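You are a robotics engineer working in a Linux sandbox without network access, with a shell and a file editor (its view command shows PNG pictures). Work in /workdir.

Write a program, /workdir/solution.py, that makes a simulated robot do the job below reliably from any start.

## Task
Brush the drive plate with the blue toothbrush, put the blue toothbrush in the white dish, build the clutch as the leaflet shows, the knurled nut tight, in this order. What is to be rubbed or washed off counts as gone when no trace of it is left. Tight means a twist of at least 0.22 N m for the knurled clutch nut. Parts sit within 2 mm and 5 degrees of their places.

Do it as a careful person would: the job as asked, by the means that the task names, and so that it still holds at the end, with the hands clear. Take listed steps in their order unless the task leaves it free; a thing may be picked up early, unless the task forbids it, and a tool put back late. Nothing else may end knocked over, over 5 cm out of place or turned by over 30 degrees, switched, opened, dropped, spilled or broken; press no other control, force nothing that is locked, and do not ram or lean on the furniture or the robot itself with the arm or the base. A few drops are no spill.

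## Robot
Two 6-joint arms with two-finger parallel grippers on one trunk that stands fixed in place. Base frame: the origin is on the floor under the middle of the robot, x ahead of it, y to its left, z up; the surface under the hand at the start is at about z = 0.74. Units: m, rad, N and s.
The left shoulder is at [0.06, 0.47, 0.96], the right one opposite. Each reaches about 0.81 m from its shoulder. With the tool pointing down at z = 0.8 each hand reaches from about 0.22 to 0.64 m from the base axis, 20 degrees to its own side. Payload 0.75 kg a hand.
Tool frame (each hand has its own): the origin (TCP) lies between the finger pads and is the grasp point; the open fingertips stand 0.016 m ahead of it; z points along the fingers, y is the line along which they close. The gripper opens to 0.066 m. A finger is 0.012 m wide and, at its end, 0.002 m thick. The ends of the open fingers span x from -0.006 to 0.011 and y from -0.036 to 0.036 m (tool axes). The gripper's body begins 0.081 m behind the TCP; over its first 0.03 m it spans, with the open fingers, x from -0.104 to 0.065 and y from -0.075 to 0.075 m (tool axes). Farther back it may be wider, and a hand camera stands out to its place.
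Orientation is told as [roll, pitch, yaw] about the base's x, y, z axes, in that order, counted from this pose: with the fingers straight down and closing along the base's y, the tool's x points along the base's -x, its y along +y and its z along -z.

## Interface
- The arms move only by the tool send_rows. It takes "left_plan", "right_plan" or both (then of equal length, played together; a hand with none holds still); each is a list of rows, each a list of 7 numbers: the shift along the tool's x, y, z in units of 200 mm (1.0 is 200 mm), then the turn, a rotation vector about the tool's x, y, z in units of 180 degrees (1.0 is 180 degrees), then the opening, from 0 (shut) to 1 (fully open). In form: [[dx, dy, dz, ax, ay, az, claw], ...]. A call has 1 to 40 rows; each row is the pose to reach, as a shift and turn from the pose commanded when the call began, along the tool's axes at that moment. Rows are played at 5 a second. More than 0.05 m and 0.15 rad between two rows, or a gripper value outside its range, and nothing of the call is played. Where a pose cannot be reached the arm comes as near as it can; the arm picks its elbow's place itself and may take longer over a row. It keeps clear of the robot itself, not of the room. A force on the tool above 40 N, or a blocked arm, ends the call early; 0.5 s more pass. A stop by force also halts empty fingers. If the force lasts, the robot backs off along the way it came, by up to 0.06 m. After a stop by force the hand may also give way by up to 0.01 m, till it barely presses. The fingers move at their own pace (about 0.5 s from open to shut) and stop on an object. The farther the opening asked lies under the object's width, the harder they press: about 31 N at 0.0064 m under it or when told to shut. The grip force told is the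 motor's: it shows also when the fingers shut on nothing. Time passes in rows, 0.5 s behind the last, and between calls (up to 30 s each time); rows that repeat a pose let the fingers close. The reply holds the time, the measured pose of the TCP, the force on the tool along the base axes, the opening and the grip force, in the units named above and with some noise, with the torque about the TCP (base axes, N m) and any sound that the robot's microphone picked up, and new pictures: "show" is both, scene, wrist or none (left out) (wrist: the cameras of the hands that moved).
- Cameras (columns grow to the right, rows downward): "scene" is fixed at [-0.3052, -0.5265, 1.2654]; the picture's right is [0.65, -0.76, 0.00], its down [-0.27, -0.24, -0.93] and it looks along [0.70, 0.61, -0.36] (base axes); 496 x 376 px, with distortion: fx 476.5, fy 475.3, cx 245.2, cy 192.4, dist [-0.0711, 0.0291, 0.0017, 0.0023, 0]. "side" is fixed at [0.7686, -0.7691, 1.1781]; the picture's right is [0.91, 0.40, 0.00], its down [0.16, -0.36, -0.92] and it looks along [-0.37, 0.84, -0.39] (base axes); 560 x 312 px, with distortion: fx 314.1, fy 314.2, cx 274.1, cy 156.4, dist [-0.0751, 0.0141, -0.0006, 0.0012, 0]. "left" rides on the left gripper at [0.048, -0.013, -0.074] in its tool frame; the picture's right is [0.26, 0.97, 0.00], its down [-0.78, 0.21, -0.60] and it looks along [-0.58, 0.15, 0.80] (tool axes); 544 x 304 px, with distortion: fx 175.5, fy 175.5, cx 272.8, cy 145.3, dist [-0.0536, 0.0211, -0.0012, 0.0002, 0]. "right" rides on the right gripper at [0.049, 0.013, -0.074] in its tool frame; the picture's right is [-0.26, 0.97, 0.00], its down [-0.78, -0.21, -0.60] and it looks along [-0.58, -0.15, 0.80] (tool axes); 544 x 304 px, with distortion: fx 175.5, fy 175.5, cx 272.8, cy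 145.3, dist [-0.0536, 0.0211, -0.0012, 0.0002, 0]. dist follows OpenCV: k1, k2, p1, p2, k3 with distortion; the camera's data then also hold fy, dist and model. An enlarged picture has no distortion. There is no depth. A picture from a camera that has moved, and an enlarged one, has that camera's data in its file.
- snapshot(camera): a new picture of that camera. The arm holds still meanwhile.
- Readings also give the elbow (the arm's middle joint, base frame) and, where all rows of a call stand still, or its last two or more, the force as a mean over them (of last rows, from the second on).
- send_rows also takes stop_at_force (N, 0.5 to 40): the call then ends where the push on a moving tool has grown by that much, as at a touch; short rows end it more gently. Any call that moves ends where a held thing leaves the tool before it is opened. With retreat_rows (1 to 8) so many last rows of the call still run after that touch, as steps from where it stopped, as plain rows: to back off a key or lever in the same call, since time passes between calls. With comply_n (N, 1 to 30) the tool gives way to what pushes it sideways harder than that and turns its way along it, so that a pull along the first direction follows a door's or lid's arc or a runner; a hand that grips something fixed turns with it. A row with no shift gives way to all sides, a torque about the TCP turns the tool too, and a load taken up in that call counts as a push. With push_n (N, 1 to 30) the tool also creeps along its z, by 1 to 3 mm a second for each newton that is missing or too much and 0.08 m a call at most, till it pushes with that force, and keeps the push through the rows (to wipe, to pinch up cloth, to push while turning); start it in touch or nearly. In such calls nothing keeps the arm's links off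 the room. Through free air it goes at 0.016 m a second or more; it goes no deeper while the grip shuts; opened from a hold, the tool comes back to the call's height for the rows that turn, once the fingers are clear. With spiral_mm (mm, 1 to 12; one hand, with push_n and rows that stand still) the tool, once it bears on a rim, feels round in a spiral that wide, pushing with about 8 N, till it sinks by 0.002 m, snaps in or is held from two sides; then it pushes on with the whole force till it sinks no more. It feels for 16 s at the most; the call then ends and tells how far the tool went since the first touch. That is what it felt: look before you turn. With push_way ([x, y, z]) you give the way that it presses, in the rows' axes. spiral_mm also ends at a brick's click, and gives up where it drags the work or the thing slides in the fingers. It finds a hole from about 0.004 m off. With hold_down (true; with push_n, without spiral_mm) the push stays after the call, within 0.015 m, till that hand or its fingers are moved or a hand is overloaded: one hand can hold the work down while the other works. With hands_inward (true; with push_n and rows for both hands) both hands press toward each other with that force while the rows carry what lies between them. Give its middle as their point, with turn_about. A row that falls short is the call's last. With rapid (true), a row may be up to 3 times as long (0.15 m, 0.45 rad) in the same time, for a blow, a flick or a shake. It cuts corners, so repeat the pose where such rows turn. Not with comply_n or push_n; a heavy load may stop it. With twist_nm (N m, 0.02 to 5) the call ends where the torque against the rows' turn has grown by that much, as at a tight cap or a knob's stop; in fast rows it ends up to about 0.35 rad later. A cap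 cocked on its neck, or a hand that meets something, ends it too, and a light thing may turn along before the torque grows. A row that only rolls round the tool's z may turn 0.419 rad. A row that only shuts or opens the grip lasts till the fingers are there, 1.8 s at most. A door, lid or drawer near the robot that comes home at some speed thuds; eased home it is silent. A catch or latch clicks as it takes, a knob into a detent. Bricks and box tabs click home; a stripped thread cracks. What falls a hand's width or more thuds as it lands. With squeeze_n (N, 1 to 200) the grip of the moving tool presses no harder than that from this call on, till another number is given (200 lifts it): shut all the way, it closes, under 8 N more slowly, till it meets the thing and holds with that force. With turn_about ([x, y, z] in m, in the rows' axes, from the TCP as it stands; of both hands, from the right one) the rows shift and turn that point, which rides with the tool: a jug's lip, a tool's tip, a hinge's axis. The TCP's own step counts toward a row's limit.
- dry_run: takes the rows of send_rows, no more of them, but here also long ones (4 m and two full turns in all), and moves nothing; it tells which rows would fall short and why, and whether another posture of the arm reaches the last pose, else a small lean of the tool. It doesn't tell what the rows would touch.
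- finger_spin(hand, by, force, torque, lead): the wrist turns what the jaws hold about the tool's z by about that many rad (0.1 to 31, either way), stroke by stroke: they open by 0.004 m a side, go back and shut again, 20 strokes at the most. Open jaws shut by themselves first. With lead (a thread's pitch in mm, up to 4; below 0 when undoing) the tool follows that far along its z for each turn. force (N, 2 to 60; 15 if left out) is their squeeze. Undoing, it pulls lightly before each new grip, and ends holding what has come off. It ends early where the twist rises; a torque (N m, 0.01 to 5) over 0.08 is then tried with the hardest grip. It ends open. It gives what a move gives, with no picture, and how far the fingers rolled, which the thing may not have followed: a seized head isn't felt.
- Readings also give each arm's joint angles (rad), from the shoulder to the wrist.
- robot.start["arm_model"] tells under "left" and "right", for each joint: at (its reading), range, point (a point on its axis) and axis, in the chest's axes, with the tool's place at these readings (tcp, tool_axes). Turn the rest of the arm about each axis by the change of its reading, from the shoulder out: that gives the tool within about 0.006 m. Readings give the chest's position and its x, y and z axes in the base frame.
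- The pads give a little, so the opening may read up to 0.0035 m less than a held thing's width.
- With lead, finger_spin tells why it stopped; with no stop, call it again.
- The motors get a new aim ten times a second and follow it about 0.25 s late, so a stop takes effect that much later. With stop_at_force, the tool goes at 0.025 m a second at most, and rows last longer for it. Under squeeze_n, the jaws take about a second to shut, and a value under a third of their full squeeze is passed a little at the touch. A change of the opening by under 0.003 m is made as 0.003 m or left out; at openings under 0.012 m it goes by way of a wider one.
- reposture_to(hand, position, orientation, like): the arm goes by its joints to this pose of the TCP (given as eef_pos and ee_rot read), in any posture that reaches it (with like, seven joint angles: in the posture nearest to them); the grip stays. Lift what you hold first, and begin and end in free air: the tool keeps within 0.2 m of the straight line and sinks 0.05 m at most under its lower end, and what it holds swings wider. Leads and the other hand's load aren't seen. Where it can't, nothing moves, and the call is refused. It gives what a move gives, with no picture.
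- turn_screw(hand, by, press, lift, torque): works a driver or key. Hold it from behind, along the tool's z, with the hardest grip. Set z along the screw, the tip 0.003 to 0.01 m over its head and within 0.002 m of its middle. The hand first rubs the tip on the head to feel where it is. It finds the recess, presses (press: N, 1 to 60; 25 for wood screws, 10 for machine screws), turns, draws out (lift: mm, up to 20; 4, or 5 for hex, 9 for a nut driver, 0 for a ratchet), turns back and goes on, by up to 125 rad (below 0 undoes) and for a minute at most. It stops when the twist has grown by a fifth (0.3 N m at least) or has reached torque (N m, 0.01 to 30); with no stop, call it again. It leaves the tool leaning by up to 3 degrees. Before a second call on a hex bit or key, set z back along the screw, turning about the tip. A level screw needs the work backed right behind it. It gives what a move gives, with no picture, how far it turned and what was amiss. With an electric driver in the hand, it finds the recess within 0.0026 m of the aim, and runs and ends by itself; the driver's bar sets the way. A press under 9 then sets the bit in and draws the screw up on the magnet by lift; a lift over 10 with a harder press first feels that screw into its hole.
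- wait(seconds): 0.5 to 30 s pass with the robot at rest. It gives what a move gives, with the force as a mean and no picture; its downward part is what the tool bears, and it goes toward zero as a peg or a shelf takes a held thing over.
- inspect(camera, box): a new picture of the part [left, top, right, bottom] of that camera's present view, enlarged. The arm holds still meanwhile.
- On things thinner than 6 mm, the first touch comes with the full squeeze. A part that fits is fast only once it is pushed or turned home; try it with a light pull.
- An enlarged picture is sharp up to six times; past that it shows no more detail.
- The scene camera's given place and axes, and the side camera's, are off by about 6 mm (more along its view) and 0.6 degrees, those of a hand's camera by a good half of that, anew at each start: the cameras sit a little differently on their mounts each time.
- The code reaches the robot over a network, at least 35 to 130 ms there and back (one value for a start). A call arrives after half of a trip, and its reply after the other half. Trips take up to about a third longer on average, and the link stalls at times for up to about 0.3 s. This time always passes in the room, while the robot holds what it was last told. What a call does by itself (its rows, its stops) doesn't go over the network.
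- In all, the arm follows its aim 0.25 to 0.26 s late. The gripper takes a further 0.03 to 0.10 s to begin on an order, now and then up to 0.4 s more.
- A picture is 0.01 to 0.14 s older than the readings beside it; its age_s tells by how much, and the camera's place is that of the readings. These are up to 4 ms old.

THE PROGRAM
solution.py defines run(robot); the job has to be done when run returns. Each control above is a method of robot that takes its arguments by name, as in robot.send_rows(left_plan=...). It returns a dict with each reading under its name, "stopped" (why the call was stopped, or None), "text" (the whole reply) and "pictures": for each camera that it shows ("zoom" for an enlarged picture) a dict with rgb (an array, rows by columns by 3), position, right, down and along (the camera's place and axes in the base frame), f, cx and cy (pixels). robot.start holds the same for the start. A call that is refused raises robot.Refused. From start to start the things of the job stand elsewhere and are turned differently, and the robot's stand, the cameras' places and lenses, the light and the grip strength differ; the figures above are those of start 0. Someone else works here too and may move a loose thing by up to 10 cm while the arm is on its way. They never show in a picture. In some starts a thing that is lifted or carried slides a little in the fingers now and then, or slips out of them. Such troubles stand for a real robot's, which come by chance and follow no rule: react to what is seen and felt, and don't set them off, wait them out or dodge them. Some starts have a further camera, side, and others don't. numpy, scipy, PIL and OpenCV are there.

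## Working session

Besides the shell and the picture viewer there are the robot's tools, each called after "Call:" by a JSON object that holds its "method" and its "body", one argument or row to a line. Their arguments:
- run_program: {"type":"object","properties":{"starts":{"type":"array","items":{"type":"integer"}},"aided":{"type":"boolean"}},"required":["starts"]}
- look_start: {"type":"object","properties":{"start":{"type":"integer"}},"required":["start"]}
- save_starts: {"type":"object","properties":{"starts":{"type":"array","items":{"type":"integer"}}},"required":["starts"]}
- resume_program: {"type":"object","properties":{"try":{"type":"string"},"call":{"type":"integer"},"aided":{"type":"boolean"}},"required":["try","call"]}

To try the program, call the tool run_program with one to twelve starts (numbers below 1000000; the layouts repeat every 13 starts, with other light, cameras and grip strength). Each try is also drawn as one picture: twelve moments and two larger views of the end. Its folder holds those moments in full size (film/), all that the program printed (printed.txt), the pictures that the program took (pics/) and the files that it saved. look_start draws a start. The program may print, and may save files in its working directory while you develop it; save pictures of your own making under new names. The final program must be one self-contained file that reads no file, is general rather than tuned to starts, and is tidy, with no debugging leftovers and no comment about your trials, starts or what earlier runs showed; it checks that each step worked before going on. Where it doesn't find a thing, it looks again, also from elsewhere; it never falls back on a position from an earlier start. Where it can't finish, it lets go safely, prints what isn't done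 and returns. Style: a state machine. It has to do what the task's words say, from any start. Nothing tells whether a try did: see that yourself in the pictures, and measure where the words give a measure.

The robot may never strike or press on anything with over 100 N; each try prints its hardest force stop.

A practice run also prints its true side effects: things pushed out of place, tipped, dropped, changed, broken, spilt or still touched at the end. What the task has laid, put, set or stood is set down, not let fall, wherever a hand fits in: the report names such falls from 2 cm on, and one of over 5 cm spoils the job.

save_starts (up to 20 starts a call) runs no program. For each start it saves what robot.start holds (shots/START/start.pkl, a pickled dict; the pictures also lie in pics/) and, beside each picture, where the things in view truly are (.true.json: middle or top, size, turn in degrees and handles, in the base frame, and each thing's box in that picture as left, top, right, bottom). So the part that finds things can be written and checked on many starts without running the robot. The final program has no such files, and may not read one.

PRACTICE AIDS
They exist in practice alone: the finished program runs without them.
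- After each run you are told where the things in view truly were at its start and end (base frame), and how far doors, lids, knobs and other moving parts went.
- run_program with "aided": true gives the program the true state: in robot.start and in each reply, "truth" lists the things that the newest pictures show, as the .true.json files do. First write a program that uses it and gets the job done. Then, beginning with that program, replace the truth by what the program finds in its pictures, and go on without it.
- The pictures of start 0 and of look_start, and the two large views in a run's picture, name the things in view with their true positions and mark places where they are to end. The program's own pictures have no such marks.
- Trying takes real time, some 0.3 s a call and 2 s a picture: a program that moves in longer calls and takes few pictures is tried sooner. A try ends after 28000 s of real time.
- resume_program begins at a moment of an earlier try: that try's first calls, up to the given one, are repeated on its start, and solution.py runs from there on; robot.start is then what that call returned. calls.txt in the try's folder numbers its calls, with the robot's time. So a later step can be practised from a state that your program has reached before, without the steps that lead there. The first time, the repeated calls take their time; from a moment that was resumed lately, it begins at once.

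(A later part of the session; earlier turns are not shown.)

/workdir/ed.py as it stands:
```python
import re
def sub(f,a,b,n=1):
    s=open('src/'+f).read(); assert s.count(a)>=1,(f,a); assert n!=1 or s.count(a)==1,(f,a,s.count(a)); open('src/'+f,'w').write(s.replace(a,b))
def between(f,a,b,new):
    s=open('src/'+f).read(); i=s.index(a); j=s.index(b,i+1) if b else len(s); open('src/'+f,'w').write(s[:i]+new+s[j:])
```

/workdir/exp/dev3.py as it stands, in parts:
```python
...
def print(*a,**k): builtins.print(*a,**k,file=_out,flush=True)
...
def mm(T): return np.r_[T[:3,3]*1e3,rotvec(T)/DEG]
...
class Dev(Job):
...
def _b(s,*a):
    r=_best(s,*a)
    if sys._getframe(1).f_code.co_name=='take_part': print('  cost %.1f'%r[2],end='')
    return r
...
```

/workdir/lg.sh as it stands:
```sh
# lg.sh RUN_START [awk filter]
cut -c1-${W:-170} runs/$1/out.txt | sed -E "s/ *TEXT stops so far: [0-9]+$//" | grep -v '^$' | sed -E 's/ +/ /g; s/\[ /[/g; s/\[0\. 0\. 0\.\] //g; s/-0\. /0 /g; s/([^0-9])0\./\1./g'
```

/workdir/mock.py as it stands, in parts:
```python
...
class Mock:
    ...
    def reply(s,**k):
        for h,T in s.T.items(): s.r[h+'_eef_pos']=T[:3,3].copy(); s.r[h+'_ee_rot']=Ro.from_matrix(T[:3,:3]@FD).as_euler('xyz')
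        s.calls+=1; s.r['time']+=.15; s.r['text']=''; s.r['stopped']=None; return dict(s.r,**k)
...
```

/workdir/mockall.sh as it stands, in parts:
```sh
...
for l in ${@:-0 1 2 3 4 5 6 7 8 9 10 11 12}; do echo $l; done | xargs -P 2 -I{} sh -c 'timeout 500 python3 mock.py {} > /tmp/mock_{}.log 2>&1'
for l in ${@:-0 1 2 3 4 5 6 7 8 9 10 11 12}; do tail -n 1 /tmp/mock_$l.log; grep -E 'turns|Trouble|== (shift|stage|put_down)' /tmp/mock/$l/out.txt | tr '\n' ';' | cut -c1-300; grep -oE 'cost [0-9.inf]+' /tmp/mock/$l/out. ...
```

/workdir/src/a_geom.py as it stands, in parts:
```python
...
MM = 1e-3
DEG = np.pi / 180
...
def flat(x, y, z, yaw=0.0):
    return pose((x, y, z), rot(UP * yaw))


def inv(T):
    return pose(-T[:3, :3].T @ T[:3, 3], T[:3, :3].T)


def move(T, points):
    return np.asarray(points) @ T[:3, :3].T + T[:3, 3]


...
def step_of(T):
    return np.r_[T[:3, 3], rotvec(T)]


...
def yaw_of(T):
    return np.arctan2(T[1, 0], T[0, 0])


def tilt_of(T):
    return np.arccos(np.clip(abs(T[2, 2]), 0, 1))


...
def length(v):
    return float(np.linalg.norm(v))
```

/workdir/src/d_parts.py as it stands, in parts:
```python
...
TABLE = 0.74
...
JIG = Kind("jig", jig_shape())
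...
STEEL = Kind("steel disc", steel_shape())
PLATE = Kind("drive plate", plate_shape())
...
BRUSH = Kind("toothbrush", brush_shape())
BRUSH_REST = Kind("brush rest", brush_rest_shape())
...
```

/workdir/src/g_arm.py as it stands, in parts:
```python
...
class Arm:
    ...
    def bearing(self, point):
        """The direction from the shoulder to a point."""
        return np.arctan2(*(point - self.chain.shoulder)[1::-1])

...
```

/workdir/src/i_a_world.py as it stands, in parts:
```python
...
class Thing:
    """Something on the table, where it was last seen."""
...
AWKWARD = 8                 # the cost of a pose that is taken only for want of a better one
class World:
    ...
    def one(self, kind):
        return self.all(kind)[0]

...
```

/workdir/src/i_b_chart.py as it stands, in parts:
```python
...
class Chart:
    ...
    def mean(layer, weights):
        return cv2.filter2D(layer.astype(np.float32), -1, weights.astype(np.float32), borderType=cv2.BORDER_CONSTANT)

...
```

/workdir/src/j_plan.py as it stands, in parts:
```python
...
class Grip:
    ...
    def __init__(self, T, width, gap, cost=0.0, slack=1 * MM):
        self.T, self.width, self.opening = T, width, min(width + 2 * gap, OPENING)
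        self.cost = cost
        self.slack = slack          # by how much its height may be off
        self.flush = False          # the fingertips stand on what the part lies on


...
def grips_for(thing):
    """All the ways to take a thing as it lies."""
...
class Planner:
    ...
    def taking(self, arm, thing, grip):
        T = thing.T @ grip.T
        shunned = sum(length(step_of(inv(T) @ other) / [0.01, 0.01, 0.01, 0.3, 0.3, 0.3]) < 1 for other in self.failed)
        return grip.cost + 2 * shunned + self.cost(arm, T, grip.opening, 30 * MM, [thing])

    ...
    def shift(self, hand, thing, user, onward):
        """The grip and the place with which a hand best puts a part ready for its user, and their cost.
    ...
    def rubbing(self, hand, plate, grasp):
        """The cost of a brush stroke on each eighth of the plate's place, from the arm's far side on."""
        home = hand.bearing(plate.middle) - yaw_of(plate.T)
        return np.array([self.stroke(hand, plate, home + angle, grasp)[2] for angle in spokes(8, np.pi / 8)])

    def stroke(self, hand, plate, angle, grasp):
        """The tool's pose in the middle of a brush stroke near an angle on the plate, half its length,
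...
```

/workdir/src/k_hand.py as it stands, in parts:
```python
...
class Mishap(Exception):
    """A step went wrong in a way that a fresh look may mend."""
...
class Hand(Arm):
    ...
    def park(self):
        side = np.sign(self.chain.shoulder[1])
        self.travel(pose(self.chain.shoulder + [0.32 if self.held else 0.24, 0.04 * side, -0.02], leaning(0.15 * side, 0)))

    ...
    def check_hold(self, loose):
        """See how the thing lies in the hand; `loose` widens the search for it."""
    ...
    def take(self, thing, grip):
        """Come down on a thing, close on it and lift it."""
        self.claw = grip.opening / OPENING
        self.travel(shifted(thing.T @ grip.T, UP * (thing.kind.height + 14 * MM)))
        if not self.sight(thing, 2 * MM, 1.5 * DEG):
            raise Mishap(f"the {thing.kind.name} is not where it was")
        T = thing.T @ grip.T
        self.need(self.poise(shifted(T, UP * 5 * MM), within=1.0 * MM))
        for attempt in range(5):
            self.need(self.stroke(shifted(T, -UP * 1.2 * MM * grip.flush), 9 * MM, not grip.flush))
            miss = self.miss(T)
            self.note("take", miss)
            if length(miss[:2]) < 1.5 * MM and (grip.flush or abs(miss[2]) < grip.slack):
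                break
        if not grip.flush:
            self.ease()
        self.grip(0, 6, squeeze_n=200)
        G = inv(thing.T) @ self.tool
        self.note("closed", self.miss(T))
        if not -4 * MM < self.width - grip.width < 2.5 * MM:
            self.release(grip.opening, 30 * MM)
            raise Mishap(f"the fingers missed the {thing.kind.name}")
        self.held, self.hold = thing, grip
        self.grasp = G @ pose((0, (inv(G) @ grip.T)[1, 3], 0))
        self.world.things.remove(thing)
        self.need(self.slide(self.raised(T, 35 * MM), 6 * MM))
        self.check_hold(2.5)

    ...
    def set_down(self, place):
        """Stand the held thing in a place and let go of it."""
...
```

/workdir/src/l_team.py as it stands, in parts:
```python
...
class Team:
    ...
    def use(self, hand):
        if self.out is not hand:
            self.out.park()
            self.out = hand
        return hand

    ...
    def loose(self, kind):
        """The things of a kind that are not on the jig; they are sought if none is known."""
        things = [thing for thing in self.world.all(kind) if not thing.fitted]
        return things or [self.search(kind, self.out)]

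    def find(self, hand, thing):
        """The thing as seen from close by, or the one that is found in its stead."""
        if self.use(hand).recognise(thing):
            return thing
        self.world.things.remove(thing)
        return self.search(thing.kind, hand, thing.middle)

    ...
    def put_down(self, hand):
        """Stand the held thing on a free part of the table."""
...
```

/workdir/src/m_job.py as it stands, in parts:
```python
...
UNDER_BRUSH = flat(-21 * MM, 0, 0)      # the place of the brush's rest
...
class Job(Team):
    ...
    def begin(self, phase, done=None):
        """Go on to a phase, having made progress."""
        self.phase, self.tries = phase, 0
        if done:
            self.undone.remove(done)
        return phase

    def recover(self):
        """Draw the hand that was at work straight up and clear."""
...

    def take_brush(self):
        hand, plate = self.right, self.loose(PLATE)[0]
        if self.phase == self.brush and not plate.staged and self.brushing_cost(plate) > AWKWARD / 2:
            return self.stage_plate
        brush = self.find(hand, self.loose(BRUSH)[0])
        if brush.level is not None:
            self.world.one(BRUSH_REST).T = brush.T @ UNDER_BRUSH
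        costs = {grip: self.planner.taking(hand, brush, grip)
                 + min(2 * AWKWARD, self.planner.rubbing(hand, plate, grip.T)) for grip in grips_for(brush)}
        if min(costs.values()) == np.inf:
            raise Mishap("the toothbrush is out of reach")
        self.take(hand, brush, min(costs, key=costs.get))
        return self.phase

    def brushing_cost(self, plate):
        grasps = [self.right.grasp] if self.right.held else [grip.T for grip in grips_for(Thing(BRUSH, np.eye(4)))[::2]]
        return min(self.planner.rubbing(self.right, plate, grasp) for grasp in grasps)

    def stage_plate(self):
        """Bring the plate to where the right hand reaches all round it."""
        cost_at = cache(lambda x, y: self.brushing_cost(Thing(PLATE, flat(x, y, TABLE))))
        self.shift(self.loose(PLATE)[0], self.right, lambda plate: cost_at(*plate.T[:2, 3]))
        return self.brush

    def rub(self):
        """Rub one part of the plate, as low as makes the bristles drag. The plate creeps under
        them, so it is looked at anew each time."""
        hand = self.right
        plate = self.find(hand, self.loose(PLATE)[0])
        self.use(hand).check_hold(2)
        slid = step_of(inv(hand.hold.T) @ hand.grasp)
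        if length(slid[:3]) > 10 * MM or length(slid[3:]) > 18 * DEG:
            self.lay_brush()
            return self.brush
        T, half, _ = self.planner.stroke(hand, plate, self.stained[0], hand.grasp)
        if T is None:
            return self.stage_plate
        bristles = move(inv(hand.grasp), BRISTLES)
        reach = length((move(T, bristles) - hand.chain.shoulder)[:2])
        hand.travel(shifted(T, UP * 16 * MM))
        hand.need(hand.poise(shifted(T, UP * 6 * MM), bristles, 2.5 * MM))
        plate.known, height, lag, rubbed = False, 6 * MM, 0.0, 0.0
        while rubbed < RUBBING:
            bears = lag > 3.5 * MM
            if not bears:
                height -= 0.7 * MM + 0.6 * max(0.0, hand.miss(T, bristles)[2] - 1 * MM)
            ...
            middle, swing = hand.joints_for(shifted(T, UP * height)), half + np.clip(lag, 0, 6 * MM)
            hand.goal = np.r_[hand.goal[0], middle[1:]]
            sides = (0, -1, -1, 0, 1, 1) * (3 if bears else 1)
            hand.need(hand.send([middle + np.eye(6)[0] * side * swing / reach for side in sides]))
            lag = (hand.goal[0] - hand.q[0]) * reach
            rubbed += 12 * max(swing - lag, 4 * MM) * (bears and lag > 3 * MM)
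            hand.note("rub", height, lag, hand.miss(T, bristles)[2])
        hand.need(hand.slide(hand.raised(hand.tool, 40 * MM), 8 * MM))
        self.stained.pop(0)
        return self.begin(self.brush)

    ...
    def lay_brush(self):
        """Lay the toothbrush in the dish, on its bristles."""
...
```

```bash
cd /workdir; for r in 024_start104 024_start111 021_start7 021_start10; do echo "#### $r"; W=150 sh lg.sh $r | grep -A9 'flush' | grep -E 'grip|take|closed|hold|Trouble|sight' | head -40; done; ls exp
```

```text
#### 024_start104
 cost 2.5 grip left t18 h 15 s.475 w20 flush
 92 sight steel disc .45 .89 196 [-.1 0 .1 .1 -.5 0 ] T(520,219,56) d[1 -1 0] y-18/102 t0
 take [. -1.3 1.5] [-.8 1. 10.8] w32.2
 closed [2.2 1.8 .5] [1.3 -.7 5.5] w.0
Trouble: the fingers missed the steel disc.
== take_part t=1092 cpu 46 steel disc
 cost 2.8 93 sight steel disc .21 .77 185 [-2.3 9.4 .2 .7 0 2.4] T(512,215,56) d[0 -1 0] y-2/105 t0
 cost 2.2 grip left t 1 h 18 s.538 w20 flush
 94 sight steel disc .51 .83 182 [.2 -.3 -.2 -.6 0 .9] T(512,215,56) d[0 -1 0] y-2/106 t0
 take [.1 1.1 1. ] [-1.4 .8 10.3] w32.2
 closed [4.5 5.4 .8] [.5 .5 11.1] w17.0
 95 hold steel disc .50 .91 170 [-.3 .2 -.7 -1.5 .9 15.3] w17.0 wide .91 T(508,219,78) d[1 -1 0] y0/120 t0
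 96 hold steel disc .42 .85 155 [.5 .1 -.1 .1 -.1 -.1] w17.0 wide .85 T(520,222,109) d[1 -1 0] y-30/90 t0
 97 hold steel disc .45 .84 154 [.2 .1 -.2 .1 -.1 -.2] w17.0 wide .84 T(520,221,63) d[1 -2 0] y-30/90 t3
 98 sight jig .35 .77 78 [. -.5 -.9 -.4 .4 -.1] 
#### 024_start111
 cost 2.2 grip left t10 h 35 s.521 w20 flush
 81 sight steel disc .55 .89 211 [.1 . -.3 .1 -.2 -.1] T(307,-1,1) d[-5 3 -1] y-31/28 t0
 take [1.8 -1.9 1.3] [.3 1.4 2. ] w31.9
 take [1. -.7 1. ] [-1.2 3.5 3.8] w31.9
 closed [2.1 -.4 1.4] [-2.2 3.8 4.2] w18.6
Trouble: the steel disc slipped out of the hand.
== take_part t=1234 cpu 44 steel disc
 cost 2.2 grip left t10 h -26 s.508 w20 flush
 83 sight steel disc .64 .94 175 [-.1 .1 -.6 0 .1 -.1] T(303,1,1) d[-5 4 0] y-25/35 t0
 take [.6 -.3 1.4] [-4.5 6.6 4.4] w31.9
 closed [2.4 -2.9 2.3] [.1 1.4 5.6] w17.0
Trouble: the steel disc slipped out of the hand.
== take_part t=1261 cpu 46 steel disc
 84 sight steel disc .47 .92 259 [4.2 5. -.3 -.3 -.1 -14.2] T(304,10,1) d[-4 3 0] y-39/20 t0
 cost 2.2 grip left t10 h 27 s.501 w20 flush
 85 sight steel disc .55 .89 209 [-.1 -.1 -.2 .4 . 0 ] T(304,10,1) d[-4 3 0] y-39/20 t0
 take [1.5 -3.4 2. ] [-1.1 .6 2.1] w31.9
 take [1.2 -1.3 1.1] [-3.4 7. 5.4] w32.2
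 take [.7 -.7 1.4] [-3.9 6.8 3.8] w32.2
 closed [5. -2.2 3.2] [-1.3 5.3 5.2] w.0
Trouble: the fingers missed the steel disc.
== take_part t=1291 cpu 47 steel disc
 cost 2.2 grip left t10 h -31 s.495 w20 flush
 87 sight steel disc .61 .92 169 [-.5 -.3 -.2 .1 .2 -.1] T(303,20,1) d[-6 2 0] y-28/31 t0
 take [1.5 -1.5 1. ] [-2. 2.9 2.6] w31.9
 take [1.5 -1.5 .9] [-3.1 4.1 6.1] w32.2
 take [1.1 -1.1 .9] [-4.1 6.5 5.4] w32.2
 take [.6 -.5 1.1] [-4.9 6.8 5.9] w32.2
 closed [.4 -5.1 2.9] [-2. 1.5 6.7] w.0
Trouble: the fingers missed the steel disc.
== take_part t=1321 cpu 49 steel disc
 cost 2.2 grip left t11 h 24 s.478 w20 flush
 89 sight steel disc .52 .87 209 [.2 -.1 -.3 .5 .3 -.1] T(297,29,1) d[-5 4 0] y-41/18 t0
 take [1.6 -1.2 1. ] [-3.6 8. 5.9] w32.2
 take [-1. -1.2 .9] [-3.7 7.3 7. ] w32.2
 take [-.5 -.7 1.1] [-3. 4.5 5.8] w32.2
 closed [2. -2.7 2.2] [.1 2.1 4.8] w17.0
 90 hold steel disc .35 .86 185 [-3.5 5.3 -2.4 -1.7 2.7 15. ] w16.1 wide .86 T(289,38,25) d[-4 3 0] y-26/33 t3
 cost 2.3 grip left t10 h 40 s.479 w20 flush
 92 sight steel disc .56 .89 210 [-.2 .1 -.1 .4 .1 . ] T(295,45,1) d[-5 3 0] y-25/35 t0
#### 021_start7
#### 021_start10
dev.py
dev2.py
dev3.py
e1.py
e2.py
e3.py
e4.py
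e5.py
e6.py
e7.py
e8.py
e9.py
rig.py
```

```bash
cd /workdir; cat > e1.py <<'EOF'
from ed import *
between('m_job.py','    def take_brush(self):','        bristles = move(inv(hand.grasp)','''    def take_brush(self):
        hand, plate = self.right, self.loose(PLATE)[0]
        brush = self.find(hand, self.loose(BRUSH)[0])
        if brush.level is not None:
            self.world.one(BRUSH_REST).T = brush.T @ UNDER_BRUSH
        costs = {grip: self.planner.taking(hand, brush, grip) + self.planner.rubbing(hand, plate, grip.T).mean()
                 for grip in grips_for(brush)}
        if min(costs.values()) == np.inf:
            raise Mishap("the toothbrush is out of reach")
        self.take(hand, brush, min(costs, key=costs.get))
        return self.phase

    def turn_plate(self):
        """Move and turn the plate so that the brush reaches what is left to do."""
        hand, grasp = self.right, self.right.grasp
        costs_at = cache(lambda x, y: self.planner.rubbing(hand, Thing(PLATE, flat(x, y, TABLE)), grasp))

        def brushing(plate):
            angles = np.array(self.stained) + yaw_of(plate.T) - hand.bearing(plate.middle)
            return 2 * costs_at(*plate.T[:2, 3])[np.floor(angles / (np.pi / 4)).astype(int) % 8].mean()

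        if self.tries > 10:
            self.lay_brush()
        self.shift(self.loose(PLATE)[0], hand, brushing)
        return self.brush

    def rub(self):
        """Rub one part of the plate, as low as makes the bristles drag. The plate creeps under
        them, so it is looked at anew each time."""
        hand = self.right
        plate = self.find(hand, self.loose(PLATE)[0])
        self.use(hand).check_hold(2)
        slid = step_of(inv(hand.hold.T) @ hand.grasp)
        if length(slid[:3]) > 10 * MM or length(slid[3:]) > 18 * DEG:
            self.lay_brush()
            return self.brush
        for angle in self.stained:
            T, half, cost = self.planner.stroke(hand, plate, angle, hand.grasp)
            if cost < AWKWARD:
                break
        else:
            return self.turn_plate
''')
sub('m_job.py','self.stained.pop(0)','self.stained.remove(angle)')
sub('j_plan.py','''        self.flush = False ''','''        self.squeeze = 200
        self.flush = False ''')
sub('k_hand.py','squeeze_n=200','squeeze_n=grip.squeeze')
EOF
python3 e1.py; sed -i 's/stage_plate/turn_plate/' exp/dev3.py; sed -i 's/stage|put_down/turn_pl|put_down/' mockall.sh
cat > exp/e10.py <<'EOF'
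def _exp(s):
    print('\n== EXPERIMENT t=%.0f'%s.left.reply['time'])
    hand=s.left; steel=s.world.one(STEEL)
    def onward(part):
        return sum(min(9,min(s.planner.taking(hand,part,g) for g in grips_for(part) if abs(tilt_of(g.T)-t*DEG)<.01)) for t in (0,40))
    s.shift(steel,hand,onward)
    seed=int(s.world.one(JIG).T[0,3]*100+.5)
    combos=[(t,k,q) for t in (10,25,40) for k in (0,1) for q in (200,16,9)]
    combos=[combos[i] for i in np.random.default_rng(seed).permutation(len(combos))][:12]+[(0,0,200),(0,1,12)]
    for t,k,q in combos:
        try:
            if hand.held: s.put_down(hand)
            steel=s.find(hand,s.loose(STEEL)[0]); place=flat(*steel.T[:2,3],TABLE,yaw_of(steel.T))
            gs=[g for g in grips_for(steel) if abs(tilt_of(g.T)-t*DEG)<.01 and (g.width<21*MM)==bool(k)]
            g=min(gs,key=lambda g:s.planner.taking(hand,steel,g)); c=s.planner.taking(hand,steel,g)
            print('TRIAL tilt',t,'between' if k else 'tooth','squeeze',q,'cost %.1f'%c)
            if c>12: continue
            g.squeeze=q; hand.take(steel,g); w0=hand.width; G0=hand.grasp
            hand.park(); hand.check_hold(2)
            print('RESULT ok',t,k,q,'w %.1f %.1f'%(w0*1e3,hand.width*1e3),np.round(mm(g.T@inv(G0)),1),np.round(mm(G0@inv(hand.grasp)),1),hand.reply['left_gripper_force'])
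            hand.set_down(place)
        except Mishap as e:
            print('RESULT bad',t,k,q,e)
            try: s.recover()
            except Mishap as e: print(e)
    s.undone.clear(); return s.begin(s.finish)
Dev.build=_exp
EOF
python3 mk.py exp/dev3.py exp/e10.py; for l in 5 9; do timeout 280 python3 mock.py $l & done; wait; grep -E 'TRIAL|RESULT|Trouble|==|stroke want' /tmp/mock/5/out.txt | cut -c1-150 | head -50
```

```text
9 time 1373 calls 502 pics 129 The job is done.
5 time 1431 calls 523 pics 135 The job is done.
== calibrate_left t=0 cpu 0 
== calibrate_right t=93 cpu 1 
== survey t=199 cpu 1 
== take_brush t=199 cpu 1 
== rub t=237 cpu 2 
  stroke want 64 at 64 r47 skew 2 half 9 rubcost 1.9 t33 h -30 s0.560
== rub t=290 cpu 2 
  stroke want 108 at 108 r42 skew -27 half 9 rubcost 2.8 t33 h -15 s0.513
== rub t=339 cpu 2 
  stroke want 154 at 165 r38 skew 3 half 12 rubcost 2.0 t33 h  75 s0.574
== rub t=383 cpu 2 
  stroke want -162 at -161 r38 skew 13 half 16 rubcost 0.8 t33 h -60 s0.546
== rub t=421 cpu 3 
  stroke want -116 at -128 r42 skew 8 half 9 rubcost 2.3 t33 h -30 s0.510
== rub t=471 cpu 3 
  stroke want -71 at -59 r42 skew 14 half 9 rubcost 2.7 t33 h  45 s0.577
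== rub t=523 cpu 3 
== turn_plate t=526 cpu 3 
== shift t=526 cpu 3 
== rub t=581 cpu 7 
  stroke want 18 at 19 r38 skew 7 half 16 rubcost 1.1 t33 h -60 s0.513
== rub t=637 cpu 8 
  stroke want -26 at -26 r38 skew 25 half 12 rubcost 1.9 t33 h -90 s0.570
== inspect_plate t=678 cpu 8 
== stow t=695 cpu 8 
== EXPERIMENT t=594
== shift t=721 cpu 8 
TRIAL tilt 10 between squeeze 200 cost 3.4
RESULT ok 10 1 200 w 19.7 19.7 [ 0.1  0.1  1.1 -0.   0.   0. ] [-0. -0.  0.  0.  0. -0.] 0.1
TRIAL tilt 10 tooth squeeze 200 cost 2.5
RESULT ok 10 0 200 w 23.4 23.4 [-0.4 -0.2  1.1  0.   0.   0. ] [-0. -0.  0. -0.  0. -0.] 0.1
TRIAL tilt 10 tooth squeeze 9 cost 2.5
RESULT ok 10 0 9 w 23.4 23.4 [-0.4 -0.2  1.1  0.   0.   0. ] [ 0. -0.  0.  0. -0. -0.] 0.1
TRIAL tilt 10 between squeeze 16 cost 3.4
RESULT ok 10 1 16 w 19.7 19.7 [ 0.1  0.1  1.1 -0.   0.   0. ] [-0.  0.  0.  0. -0. -0.] 0.1
TRIAL tilt 40 between squeeze 200 cost 5.0
RESULT ok 40 1 200 w 19.7 19.7 [ 0.2 -0.   1.2 -0.   0.   0. ] [-0. -0.  0. -0. -0. -0.] 0.1
TRIAL tilt 25 tooth squeeze 200 cost 3.1
RESULT ok 25 0 200 w 23.4 23.4 [-0.4 -0.2  1.2  0.   0.   0. ] [ 0.  0.  0.  0.  0. -0.] 0.1
TRIAL tilt 25 between squeeze 16 cost 4.2
RESULT ok 25 1 16 w 19.7 19.7 [ 0.1  0.1  1.2 -0.   0.   0. ] [-0.  0.  0.  0.  0.  0.] 0.1
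TRIAL tilt 10 tooth squeeze 16 cost 2.5
RESULT ok 10 0 16 w 23.4 23.4 [-0.4 -0.2  1.1  0.   0.   0. ] [ 0. -0.  0. -0. -0.  0.] 0.1
TRIAL tilt 40 tooth squeeze 16 cost 4.0
RESULT ok 40 0 16 w 23.4 23.4 [ 0.2  0.1  1.2 -0.   0.   0. ] [-0.  0.  0.  0.  0.  0.] 0.1
TRIAL tilt 40 tooth squeeze 200 cost 4.0
RESULT ok 40 0 200 w 23.4 23.4 [ 0.2  0.1  1.2 -0.   0.   0. ] [ 0. -0.  0. -0. -0.  0.] 0.1
TRIAL tilt 40 tooth squeeze 9 cost 4.0
RESULT ok 40 0 9 w 23.4 23.4 [ 0.2  0.1  1.2 -0.   0.   0. ] [-0. -0.  0.  0. -0.  0.] 0.1
TRIAL tilt 40 between squeeze 9 cost 5.0
```

Call:
{"method": "run_program", "body": {
  "starts": [14,16,18,22],
  "aided": true
}}

```text
start 14: the program ran to its end; ended at 1480 s after 539 calls; force stops 0; side effects: steel disc on the floor; picture: runs/025_start14/film.png
truly, at the start (base frame, m): blue toothbrush middle [0.496, -0.244, 0.755], turned 8.0 degrees; drive plate middle [0.462, -0.095, 0.757], turned 88.0 degrees; brush dish top [0.587, -0.354, 0.744], turned -98.0 degrees; friction disc middle [0.712, 0.212, 0.756], turned -92.0 degrees; steel disc middle [0.697, -0.146, 0.755], turned -104.0 degrees; friction disc middle [0.658, 0.427, 0.756], turned -95.0 degrees; clutch spring middle [0.639, 0.319, 0.751], turned 85.0 degrees; clutch spring middle [0.52, 0.155, 0.751], turned 108.0 degrees; clutch spring middle [0.475, 0.053, 0.751], turned -147.0 degrees; clutch spring middle [0.593, -0.034, 0.751], turned -94.0 degrees; clutch spring middle [0.451, 0.093, 0.751], turned 21.0 degrees; clutch spring middle [0.409, 0.363, 0.751], turned -124.0 degrees; clutch spring middle [0.529, 0.0, 0.751], turned -37.0 degrees; spring cover middle [0.546, 0.243, 0.746], turned -2.0 degrees; knurled clutch nut middle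 [0.453, 0.307, 0.747], turned -17.0 degrees; brush rest middle [0.475, -0.247, 0.748], turned 8.0 degrees
truly, at the end (base frame, m): blue toothbrush middle [0.596, -0.355, 0.748], turned 1.0 degrees; drive plate middle [0.465, -0.105, 0.757], turned 74.0 degrees; brush dish top [0.587, -0.354, 0.744], turned -98.0 degrees; friction disc middle [0.712, 0.212, 0.756], turned -92.0 degrees; steel disc middle [0.217, 0.385, 0.001], turned 106.0 degrees; friction disc middle [0.658, 0.427, 0.756], turned -95.0 degrees; clutch spring middle [0.639, 0.319, 0.751], turned 85.0 degrees; clutch spring middle [0.52, 0.155, 0.751], turned 108.0 degrees; clutch spring middle [0.475, 0.053, 0.751], turned -147.0 degrees; clutch spring middle [0.593, -0.034, 0.751], turned -94.0 degrees; clutch spring middle [0.451, 0.093, 0.751], turned 21.0 degrees; clutch spring middle [0.187, -0.01, 0.052], turned 172.0 degrees; clutch spring middle [0.529, 0.0, 0.751], turned -37.0 degrees; spring cover middle [0.546, 0.243, 0.746], turned -2.0 degrees; knurled clutch nut middle [0.455, 0.306, 0.747], turned -16.0 degrees; brush rest middle [0.474, -0.247, 0.748], turned 8.0 degrees

start 16: the program ran to its end; ended at 743 s after 252 calls; force stops 0; side effects: none; picture: runs/025_start16/film.png
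truly, at the start (base frame, m): blue toothbrush middle [0.435, -0.189, 0.755], turned -3.0 degrees; drive plate middle [0.454, -0.068, 0.757], turned 21.0 degrees; brush dish top [0.545, -0.323, 0.744], turned -106.0 degrees; friction disc middle [0.654, 0.312, 0.756], turned -79.0 degrees; steel disc middle [0.649, -0.062, 0.755], turned -66.0 degrees; friction disc middle [0.682, 0.483, 0.756], turned -88.0 degrees; clutch spring middle [0.707, 0.148, 0.751], turned 50.0 degrees; clutch spring middle [0.6, 0.462, 0.751], turned 157.0 degrees; clutch spring middle [0.648, 0.401, 0.751], turned -102.0 degrees; clutch spring middle [0.546, 0.233, 0.751], turned -17.0 degrees; clutch spring middle [0.427, 0.371, 0.751], turned 124.0 degrees; clutch spring middle [0.546, 0.371, 0.751], turned 95.0 degrees; clutch spring middle [0.494, 0.241, 0.751], turned 51.0 degrees; spring cover middle [0.414, 0.114, 0.746], turned -153.0 degrees; knurled clutch nut middle [0.396, 0.325, 0.747], turned -102.0 degrees; brush rest middle [0.414, -0.188, 0.748], turned -3.0 degrees
truly, at the end (base frame, m): blue toothbrush middle [0.542, -0.324, 0.748], turned -8.0 degrees; drive plate middle [0.453, -0.072, 0.757], turned 16.0 degrees; brush dish top [0.545, -0.323, 0.744], turned -106.0 degrees; friction disc middle [0.654, 0.312, 0.756], turned -79.0 degrees; steel disc middle [0.649, -0.062, 0.755], turned -66.0 degrees; friction disc middle [0.682, 0.483, 0.756], turned -88.0 degrees; clutch spring middle [0.707, 0.148, 0.751], turned 50.0 degrees; clutch spring middle [0.6, 0.462, 0.751], turned 157.0 degrees; clutch spring middle [0.648, 0.401, 0.751], turned -102.0 degrees; clutch spring middle [0.546, 0.233, 0.751], turned -17.0 degrees; clutch spring middle [0.427,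 0.371, 0.751], turned 124.0 degrees; clutch spring middle [0.546, 0.371, 0.751], turned 95.0 degrees; clutch spring middle [0.494, 0.241, 0.751], turned 51.0 degrees; spring cover middle [0.414, 0.114, 0.746], turned -153.0 degrees; knurled clutch nut middle [0.396, 0.325, 0.747], turned -102.0 degrees; white dish middle [0.545, -0.323, 0.75], turned -106.0 degrees

start 18: the program ran to its end; ended at 1288 s after 485 calls; force stops 0; side effects: none; picture: runs/025_start18/film.png
truly, at the start (base frame, m): blue toothbrush middle [0.417, -0.087, 0.755], turned -8.0 degrees; drive plate middle [0.409, 0.053, 0.757], turned 54.0 degrees; brush dish top [0.537, -0.224, 0.744], turned -115.0 degrees; friction disc middle [0.576, 0.418, 0.756], turned -83.0 degrees; steel disc middle [0.601, 0.053, 0.755], turned -61.0 degrees; friction disc middle [0.565, 0.552, 0.756], turned -89.0 degrees; clutch spring middle [0.381, 0.57, 0.751], turned 36.0 degrees; clutch spring middle [0.6, 0.334, 0.751], turned -110.0 degrees; clutch spring middle [0.372, 0.252, 0.751], turned -171.0 degrees; clutch spring middle [0.411, 0.519, 0.751], turned -166.0 degrees; clutch spring middle [0.699, 0.623, 0.751], turned -159.0 degrees; clutch spring middle [0.504, 0.331, 0.751], turned -172.0 degrees; clutch spring middle [0.29, 0.295, 0.751], turned 82.0 degrees; spring cover middle [0.433, 0.418, 0.746], turned 174.0 degrees; knurled clutch nut middle [0.648, 0.228, 0.747], turned 174.0 degrees; brush rest middle [0.396, -0.084, 0.748], turned -7.0 degrees
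truly, at the end (base frame, m): blue toothbrush middle [0.541, -0.225, 0.748], turned -33.0 degrees; drive plate middle [0.438, 0.013, 0.757], turned -123.0 degrees; brush dish top [0.537, -0.224, 0.744], turned -115.0 degrees; friction disc middle [0.576, 0.418, 0.756], turned -83.0 degrees; steel disc middle [0.346, 0.199, 0.741], turned 155.0 degrees; friction disc middle [0.565, 0.552, 0.756], turned -89.0 degrees; clutch spring middle [0.381, 0.57, 0.751], turned 36.0 degrees; clutch spring middle [0.6, 0.334, 0.751], turned -110.0 degrees; clutch spring middle [0.372, 0.252, 0.751], turned -171.0 degrees; clutch spring middle [0.411, 0.519, 0.751], turned -166.0 degrees; clutch spring middle [0.699, 0.623, 0.751], turned -159.0 degrees; clutch spring middle [0.504, 0.331, 0.751], turned -172.0 degrees; clutch spring middle [0.29, 0.295, 0.751], turned 82.0 degrees; spring cover middle [0.433, 0.418, 0.746], turned 174.0 degrees; knurled clutch nut middle [0.648, 0.228, 0.747], turned 174.0 degrees; wooden rest middle [0.565, 0.552, 0.747], turned -89.0 degrees

start 22: the program ran to its end; ended at 1274 s after 469 calls; force stops 0; side effects: none; picture: runs/025_start22/film.png
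truly, at the start (base frame, m): blue toothbrush middle [0.438, -0.185, 0.755], turned 0.0 degrees; drive plate middle [0.402, -0.064, 0.757], turned 71.0 degrees; brush dish top [0.441, -0.329, 0.744], turned -64.0 degrees; friction disc middle [0.579, 0.283, 0.756], turned -90.0 degrees; steel disc middle [0.587, -0.1, 0.755], turned -97.0 degrees; friction disc middle [0.637, 0.43, 0.756], turned -89.0 degrees; clutch spring middle [0.287, 0.149, 0.751], turned 93.0 degrees; clutch spring middle [0.437, 0.302, 0.751], turned 143.0 degrees; clutch spring middle [0.502, 0.306, 0.751], turned 5.0 degrees; clutch spring middle [0.446, 0.219, 0.751], turned 46.0 degrees; clutch spring middle [0.286, 0.216, 0.751], turned -39.0 degrees; clutch spring middle [0.441, 0.344, 0.751], turned -72.0 degrees; clutch spring middle [0.639, 0.152, 0.751], turned -34.0 degrees; spring cover middle [0.369, 0.177, 0.746], turned 82.0 degrees; knurled clutch nut middle [0.366, 0.304, 0.747], turned -157.0 degrees; brush rest middle [0.416, -0.185, 0.748], turned 0.0 degrees
truly, at the end (base frame, m): blue toothbrush middle [0.446, -0.326, 0.748], turned 34.0 degrees; drive plate middle [0.392, -0.055, 0.757], turned 69.0 degrees; brush dish top [0.441, -0.329, 0.744], turned -64.0 degrees; friction disc middle [0.579, 0.283, 0.756], turned -90.0 degrees; steel disc middle [0.336, 0.073, 0.741], turned -93.0 degrees; friction disc middle [0.637, 0.43, 0.756], turned -89.0 degrees; clutch spring middle [0.287, 0.149, 0.751], turned 93.0 degrees; clutch spring middle [0.437, 0.302, 0.751], turned 143.0 degrees; clutch spring middle [0.502, 0.306, 0.751], turned 5.0 degrees; clutch spring middle [0.446, 0.219, 0.751], turned 46.0 degrees; clutch spring middle [0.286, 0.216, 0.751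], turned -39.0 degrees; clutch spring middle [0.441, 0.344, 0.751], turned -72.0 degrees; clutch spring middle [0.639, 0.152, 0.751], turned -34.0 degrees; spring cover middle [0.368, 0.173, 0.746], turned 84.0 degrees; knurled clutch nut middle [0.366, 0.304, 0.747], turned -157.0 degrees; white dish middle [0.441, -0.329, 0.75], turned -64.0 degrees
```

```bash
cd /workdir; for s in 14 16 18 22; do echo "### $s"; W=170 sh lg.sh 025_start$s | grep -E 'RESULT|Trouble|EXPER|Not done|Error' | cut -c1-170; done
```

```text
### 14
== EXPERIMENT t=224
RESULT bad 10 1 16 the steel disc slipped out of the hand
RESULT ok 10 0 200 w 22.0 22.0 [.8 -.3 -.8 -.4 -.2 -.1] [.3 . -.1 . -.2 -.1] 31.0
RESULT bad 10 0 200 the steel disc slipped out of the hand
RESULT bad 40 1 9 the steel disc slipped out of the hand
RESULT bad 10 0 9 the steel disc slipped out of the hand
RESULT ok 10 0 16 w 22.3 22.3 [1.5 -.8 -.9 -1.1 .1 -.5] [.2 .2 -.2 -.1 -.2 .4] 14.2
RESULT ok 40 0 9 w 22.5 22.5 [-.1 . -1.2 0 . -.1] [. 0 0 0 . -.] 8.1
RESULT ok 25 0 16 w 22.3 22.3 [-1.1 -.3 -1.2 .2 -.2 -.5] [0 .1 0 .1 -.1 .1] 15.1
RESULT bad 40 1 200 the steel disc slipped out of the hand
RESULT ok 25 0 200 w 22.1 22.1 [. .6 2.3 .1 -.2 .4] [-.1 .1 0 -.1 -.1 .3] 30.9
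RESULT ok 25 0 9 w 22.7 22.7 [. -.2 2.5 0 -.2 .3] [0 .1 0 0 -.1 .3] 8.0
RESULT ok 40 0 200 w 22.0 22.1 [.6 -.1 -1.2 .2 -.3 .1] [.1 0 0 -.1 .1 .2] 30.6
RESULT ok 25 1 200 w 16.7 16.7 [3.8 4.8 -1.2 .1 .1 -13.1] [-.1 0 0 .1 . -.1] 30.8
RESULT bad 25 1 200 the steel disc slipped out of the hand
RESULT bad 0 0 200 no steel disc is to be found
RESULT bad 0 1 12 no steel disc is to be found
### 16
== EXPERIMENT t=225
Trouble: the steel disc is out of reach.
== EXPERIMENT t=225
Trouble: the steel disc is out of reach.
== EXPERIMENT t=225
Trouble: the steel disc is out of reach.
== EXPERIMENT t=225
Trouble: the steel disc is out of reach.
== EXPERIMENT t=225
Trouble: the steel disc is out of reach.
== EXPERIMENT t=225
Trouble: the steel disc is out of reach.
== EXPERIMENT t=225
Trouble: the steel disc is out of reach.
== EXPERIMENT t=225
Trouble: the steel disc is out of reach.
== EXPERIMENT t=225
Trouble: the steel disc is out of reach.
== EXPERIMENT t=225
Trouble: the steel disc is out of reach.
== EXPERIMENT t=225
Trouble: the steel disc is out of reach.
== EXPERIMENT t=225
Trouble: the steel disc is out of reach.
== EXPERIMENT t=225
Trouble: the steel disc is out of reach.
== EXPERIMENT t=225
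Trouble: the steel disc is out of reach.
== EXPERIMENT t=225
Trouble: the steel disc is out of reach.
Not done: build the clutch; tighten the nut.
### 18
== EXPERIMENT t=641
RESULT bad 10 1 200 the steel disc slipped out of the hand
RESULT ok 10 0 200 w 22.0 22.0 [-.2 -.5 -.7 -.1 -.4 .1] [-.1 .3 . .3 -.1 -.5] 24.8
RESULT bad 10 0 9 the steel disc slipped out of the hand
RESULT bad 10 1 16 the steel disc slipped out of the hand
RESULT bad 40 1 200 the steel disc slipped out of the hand
RESULT bad 25 0 200 the steel disc slipped out of the hand
RESULT bad 25 1 16 the steel disc slipped out of the hand
RESULT bad 10 0 16 the steel disc slipped out of the hand
RESULT bad 40 0 16 the steel disc slipped out of the hand
RESULT bad 40 0 200 the fingers missed the steel disc
RESULT bad 40 0 9 the steel disc slipped out of the hand
RESULT bad 40 1 9 the steel disc slipped out of the hand
RESULT ok 0 0 200 w 22.3 22.3 [.2 -.2 -.3 -.1 0 -.4] [. -.1 0 .3 0 .3] 25.7
RESULT ok 0 1 12 w 19.5 19.5 [0 -.3 -.4 .2 .2 .5] [0 -.1 0 .3 .2 0 ] 12.1
### 22
== EXPERIMENT t=230
RESULT bad 10 1 200 the steel disc slipped out of the hand
RESULT ok 10 0 200 w 22.0 22.0 [.1 1.3 -.7 .2 -.1 .1] [.2 -.3 -.2 -.3 .1 -.2] 28.8
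RESULT bad 10 0 9 the steel disc slipped out of the hand
RESULT bad 10 1 16 the steel disc slipped out of the hand
RESULT ok 40 1 200 w 16.8 16.8 [3. -4.2 -1.3 -.1 0 12.6] [-.1 0 -.1 .1 .1 -.1] 28.8
RESULT bad 25 0 200 the fingers missed the steel disc
RESULT bad 25 1 16 the steel disc slipped out of the hand
RESULT ok 10 0 16 w 22.2 22.2 [-.2 .2 -1.4 -.7 .5 0 ] [.1 .1 0 -.3 -.2 .3] 17.6
RESULT bad 40 0 16 the fingers missed the steel disc
RESULT bad 40 0 200 the fingers missed the steel disc
RESULT bad 40 0 9 the fingers missed the steel disc
RESULT bad 40 1 9 the steel disc slipped out of the hand
RESULT ok 0 0 200 w 22.1 22.1 [.2 1.5 -.6 -.1 -.1 . ] [0 .1 -.1 . -.2 .2] 28.8
RESULT ok 0 1 12 w 19.5 19.5 [. -.1 -.7 -.3 -.2 1.6] [-.1 -.1 -.1 -.2 -.2 -.3] 10.6
```

```bash
cd /workdir; for s in 14 22; do echo "### $s"; W=150 sh lg.sh 025_start$s | sed -n '/EXPER/,$p' | grep -E 'TRIAL|RESULT|grip|take|closed|hold|TEXT' | sed -E 's/ wide .*//; s/the steel disc //; s/steel disc//' | awk '/TRIAL/{printf "\n"} {printf "%s |",$0}' | sed -E 's/TRIAL tilt//; s/squeeze //; s/cost [0-9.]+//; s/ grip left//; s/ flush//; s/\| [0-9]+ hold[^|]*//g; s/RESULT (ok|bad) [0-9]+ [01] [0-9]+/\1/' | cut -c1-330; done
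```

```text
### 14
 grip right t45 h 17 s.564 w23 | take [-.3 -.1 -1.1] [-6.2 -2.4 2.9] w35.6 | closed [.8 1. -.3] [.1 -.6 1.2] w22.1 |
 10 between 16  | t10 h 18 s.532 w20 | take [-.2 -.4 1.3] [-5.2 5.7 7.2] w32.2 | closed [3.3 -.5 1.4] [-3.1 4.6 3.5] w18.5 | TEXT stopped in row 5 (left hand): the held thing left the tool; the commanded pose is now the measured one |bad slipped out of the hand |
 10 tooth 200  | t10 h -19 s.524 w23 | take [-1.4 -.8 .9] [-5.7 8.1 5.2] w35.6 | take [-1. -.2 .9] [-5.7 7.7 4.7] w35.6 | closed [1.9 -2.2 1.3] [-.8 .8 1.6] w22.0 |ok w 22.0 22.0 [.8 -.3 -.8 -.4 -.2 -.1] [.3 . -.1 . -.2 -.1] 31.0 | TEXT stopped in row 8 (left hand): the held thing left the tool; the commanded pose is now the mea
 40 between 9  | t40 h 67 s.496 w20 | take [-.4 .1 1.5] [-4.9 6.8 7.7] w32.6 | closed [.9 -.2 1.8] [-2.7 3. 4.3] w18.4 | TEXT stopped in row 5 (left hand): the held thing left the tool; the commanded pose is now the measured one |bad slipped out of the hand |
 10 tooth 9  | t10 h -17 s.522 w23 | take [-.9 1.3 .9] [-5.4 6.8 8.9] w35.6 | take [.2 -.6 .8] [-3.5 4.9 5.6] w35.8 | closed [3.8 .6 1. ] [-1.8 1.9 6. ] w22.5 | TEXT stopped in row 7 (left hand): the held thing left the tool; the commanded pose is now the measured one |bad slipped out of the hand |
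 10 tooth 16  | t10 h -15 s.518 w23 | take [-1.6 .9 1. ] [-5.9 7.1 8.5] w36.0 | take [-.7 1.8 .9] [-6.4 8.1 8.8] w36.0 | take [-.2 1. .8] [-8. 11.1 9. ] w35.8 | closed [4.4 -.3 .9] [-3.5 4. 5. ] w22.3 |ok w 22.3 22.3 [1.5 -.8 -.9 -1.1 .1 -.5] [.2 .2 -.2 -.1 -.2 .4] 14.2 |
 40 tooth 9  | t40 h 102 s.567 w23 | take [1.3 -.4 1.5] [-6.1 10. 6.2] w35.6 | closed [.8 -1.7 1.5] [-1.3 1.1 5. ] w22.7 |ok w 22.5 22.5 [-.1 . -1.2 0 . -.1] [. 0 0 0 . -.] 8.1 |
 25 tooth 16  | t25 h 43 s.530 w23 | take [.8 -.1 1.4] [-2.9 2.7 5.1] w36.0 | closed [1.5 -1. 1.5] [-3.2 6. 1.8] w22.5 |ok w 22.3 22.3 [-1.1 -.3 -1.2 .2 -.2 -.5] [0 .1 0 .1 -.1 .1] 15.1 |
 40 between 200  | t40 h 69 s.496 w20 | take [.2 -.7 1.4] [-5.9 7.6 7.6] w32.6 | closed [1.2 -1.8 1.3] [-2.4 3.5 4.6] w17.8 | TEXT heard: thud | stopped in row 39 (left hand): the held thing left the tool; the commanded pose is now the measured one |bad slipped out of the hand | TEXT heard: thud |
 25 tooth 200  | t25 h 102 s.345 w23 | take [-.5 -.8 -1.2] [-2.2 1.5 1.7] w34.9 | closed [.3 -1.1 -2.2] [-2. .7 4.7] w22.1 |ok w 22.1 22.1 [. .6 2.3 .1 -.2 .4] [-.1 .1 0 -.1 -.1 .3] 30.9 |
 25 tooth 9  | t25 h 102 s.346 w23 | take [-.7 .2 -.8] [-2.8 1.7 1.8] w34.9 | closed [.5 -.3 -1.9] [-1.8 1.9 2.1] w22.7 |ok w 22.7 22.7 [. -.2 2.5 0 -.2 .3] [0 .1 0 0 -.1 .3] 8.0 |
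 40 tooth 200  | t40 h-145 s.449 w23 | take [-.8 -.6 1.5] [-6.8 2.9 11.4] w35.6 | closed [-.9 -.9 1.6] [-7.5 1.1 12.8] w22.0 |ok w 22.0 22.1 [.6 -.1 -1.2 .2 -.3 .1] [.1 0 0 -.1 .1 .2] 30.6 |
 25 between 200  | t25 h-108 s.428 w20 | take [. -.1 1.3] [-7.5 2.5 10.9] w32.6 | closed [.8 0 1.7] [-4.9 1.3 10.2] w16.7 |ok w 16.7 16.7 [3.8 4.8 -1.2 .1 .1 -13.1] [-.1 0 0 .1 . -.1] 30.8 | TEXT heard: thud | stopped in row 17 (left hand): the held thing left the tool; the commanded pose is now the measured one |RESULT bad 25 1
### 22
 grip right t18 h -39 s.575 w23  | take [.5 -.6 . ] [-.8 -.8 2.6] w35.0 | closed [1.1 -.1 -.2] [5.8 4.8 4.2] w22.1 |
 10 between 200  | t10 h -36 s.485 w20 | take [1. -1.2 1.1] [-1.6 2.3 2.7] w32.0 | take [.8 -.3 1.1] [-5.8 7.5 6.5] w32.3 | closed [1.4 -2.7 2.5] [-3. 2.1 6. ] w16.8 | TEXT stopped in row 5 (left hand): the held thing left the tool; the commanded pose is now the measured one |bad slipped out of the hand |
 10 tooth 200  | t10 h 46 s.483 w23 | take [1.1 -.8 .9] [-1.4 4. 5.1] w34.8 | closed [.5 -2. .9] [-1.8 4.1 4.8] w22.1 |ok w 22.0 22.0 [.1 1.3 -.7 .2 -.1 .1] [.2 -.3 -.2 -.3 .1 -.2] 28.8 |
 10 tooth 9  | t10 h -22 s.463 w23 | take [. 1.2 .9] [-4.7 7.7 9. ] w35.1 | closed [3.6 -1.4 1. ] [-.7 2.3 6.8] w22.7 | TEXT stopped in row 6 (left hand): the held thing left the tool; the commanded pose is now the measured one |bad slipped out of the hand |
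 10 between 16  | t10 h -53 s.488 w20 | take [.8 -.7 .7] [-3.1 4.8 4.2] w33.2 | closed [1.5 -2.2 .8] [-3.1 2.5 4.6] w18.8 | TEXT stopped in row 4 (left hand): the held thing left the tool; the commanded pose is now the measured one |bad slipped out of the hand |
 40 between 200  | t40 h-124 s.527 w20 | take [.9 -.8 1.6] [-6.3 7.1 9. ] w32.4 | closed [1.4 -1.5 1.6] [-4.3 4.6 7.3] w16.8 |ok w 16.8 16.8 [3. -4.2 -1.3 -.1 0 12.6] [-.1 0 -.1 .1 .1 -.1] 28.8 |
 25 tooth 200  | t25 h -91 s.521 w23 | take [1.1 -1.9 .8] [-.2 2.6 4.4] w35.9 | take [1.8 -1.5 1.6] [-.4 .1 1.8] w35.7 | take [-.1 . .8] [-4.7 6.7 5.7] w36.3 | closed [.5 -.9 1. ] [-2.8 3.5 4.9] w16.7 |bad the fingers missed the  |
 25 between 16  | t25 h -78 s.503 w20 | take [1.6 -.1 1.2] [-5. 6.4 8.5] w32.2 | take [. 1. 1.] [-7.3 10.4 11.6] w32.9 | closed [1.5 -1.7 1. ] [-3.3 4.4 8.2] w17.3 | TEXT stopped in row 6 (left hand): the held thing left the tool; the commanded pose is now the measured one |bad slipped out of the hand |
 10 tooth 16  | t10 h 59 s.485 w23 | take [-.5 -.6 1. ] [-1.5 4.2 4.9] w34.7 | closed [.7 -2.6 1. ] [-1. 2. 5.9] w22.6 |ok w 22.2 22.2 [-.2 .2 -1.4 -.7 .5 0 ] [.1 .1 0 -.3 -.2 .3] 17.6 |
 40 tooth 16  | t40 h-127 s.530 w23 | take [.2 .1 1.5] [-5.3 6. 8.5] w35.4 | TEXT stopped in row 2 (left hand): the held thing left the tool; the commanded pose is now the measured one | closed [.7 -.6 1.5] [-3.4 1.5 2. ] w17.2 |bad the fingers missed the  |
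 40 tooth 200  | t40 h-109 s.568 w23 | take [.6 -.4 1.3] [-2.9 4.8 4.5] w34.7 | closed [1.4 -.4 1.2] [-6.1 6.4 5.2] w16.9 |bad the fingers missed the  |
 40 tooth 9  | t40 h-130 s.539 w23 | take [1.4 -1.2 3.8] [-7.1 6.4 11.2] w36.4 | take [1.2 -.2 3.8] [-4.7 5.5 11.9] w36.4 | closed [3.8 -.3 4. ] [-3.5 4.8 10.8] w.0 |bad the fingers missed the  |
 40 between 9  | t40 h 83 s.526 w20 | take [1. -1.3 1.3] [-2.8 6.4 6.3] w33.3 | take [1. -1.1 1.4] [-2.9 7. 6.8] w33.5 | closed [1.1 -1.7 1.3] [-2. 5. 6.3] w18.4 | TEXT stopped in row 5 (left hand): the held thing left the tool; the commanded pose is now the measured one |bad slipped out of the hand |
 0 tooth 200  | t 0 h -3 s.482 w23 | take [1.2 -1.4 .6] [-1.8 1.9 5.7] w35.7 | take [.8 -.5 .5] [-3.2 8.6 7.2] w35.7 | closed [1.2 -1. .7] [-3.7 6.4 4.7] w22.1 |ok w 22.1 22.1 [.2 1.5 -.6 -.1 -.1 . ] [0 .1 -.1 . -.2 .2] 28.8 |
 0 between 12  | t 0 h 18 s.472 w20 | take [1.1 .2 .5] [-3. 5.4 6.8] w32.0 | closed [1.6 -.1 .5] [-3.4 4.5 3.5] w19.5 |ok w 19.5 19.5 [. -.1 -.7 -.3 -.2 1.6] [-.1 -.1 -.1 -.2 -.2 -.3] 10.6 |
```

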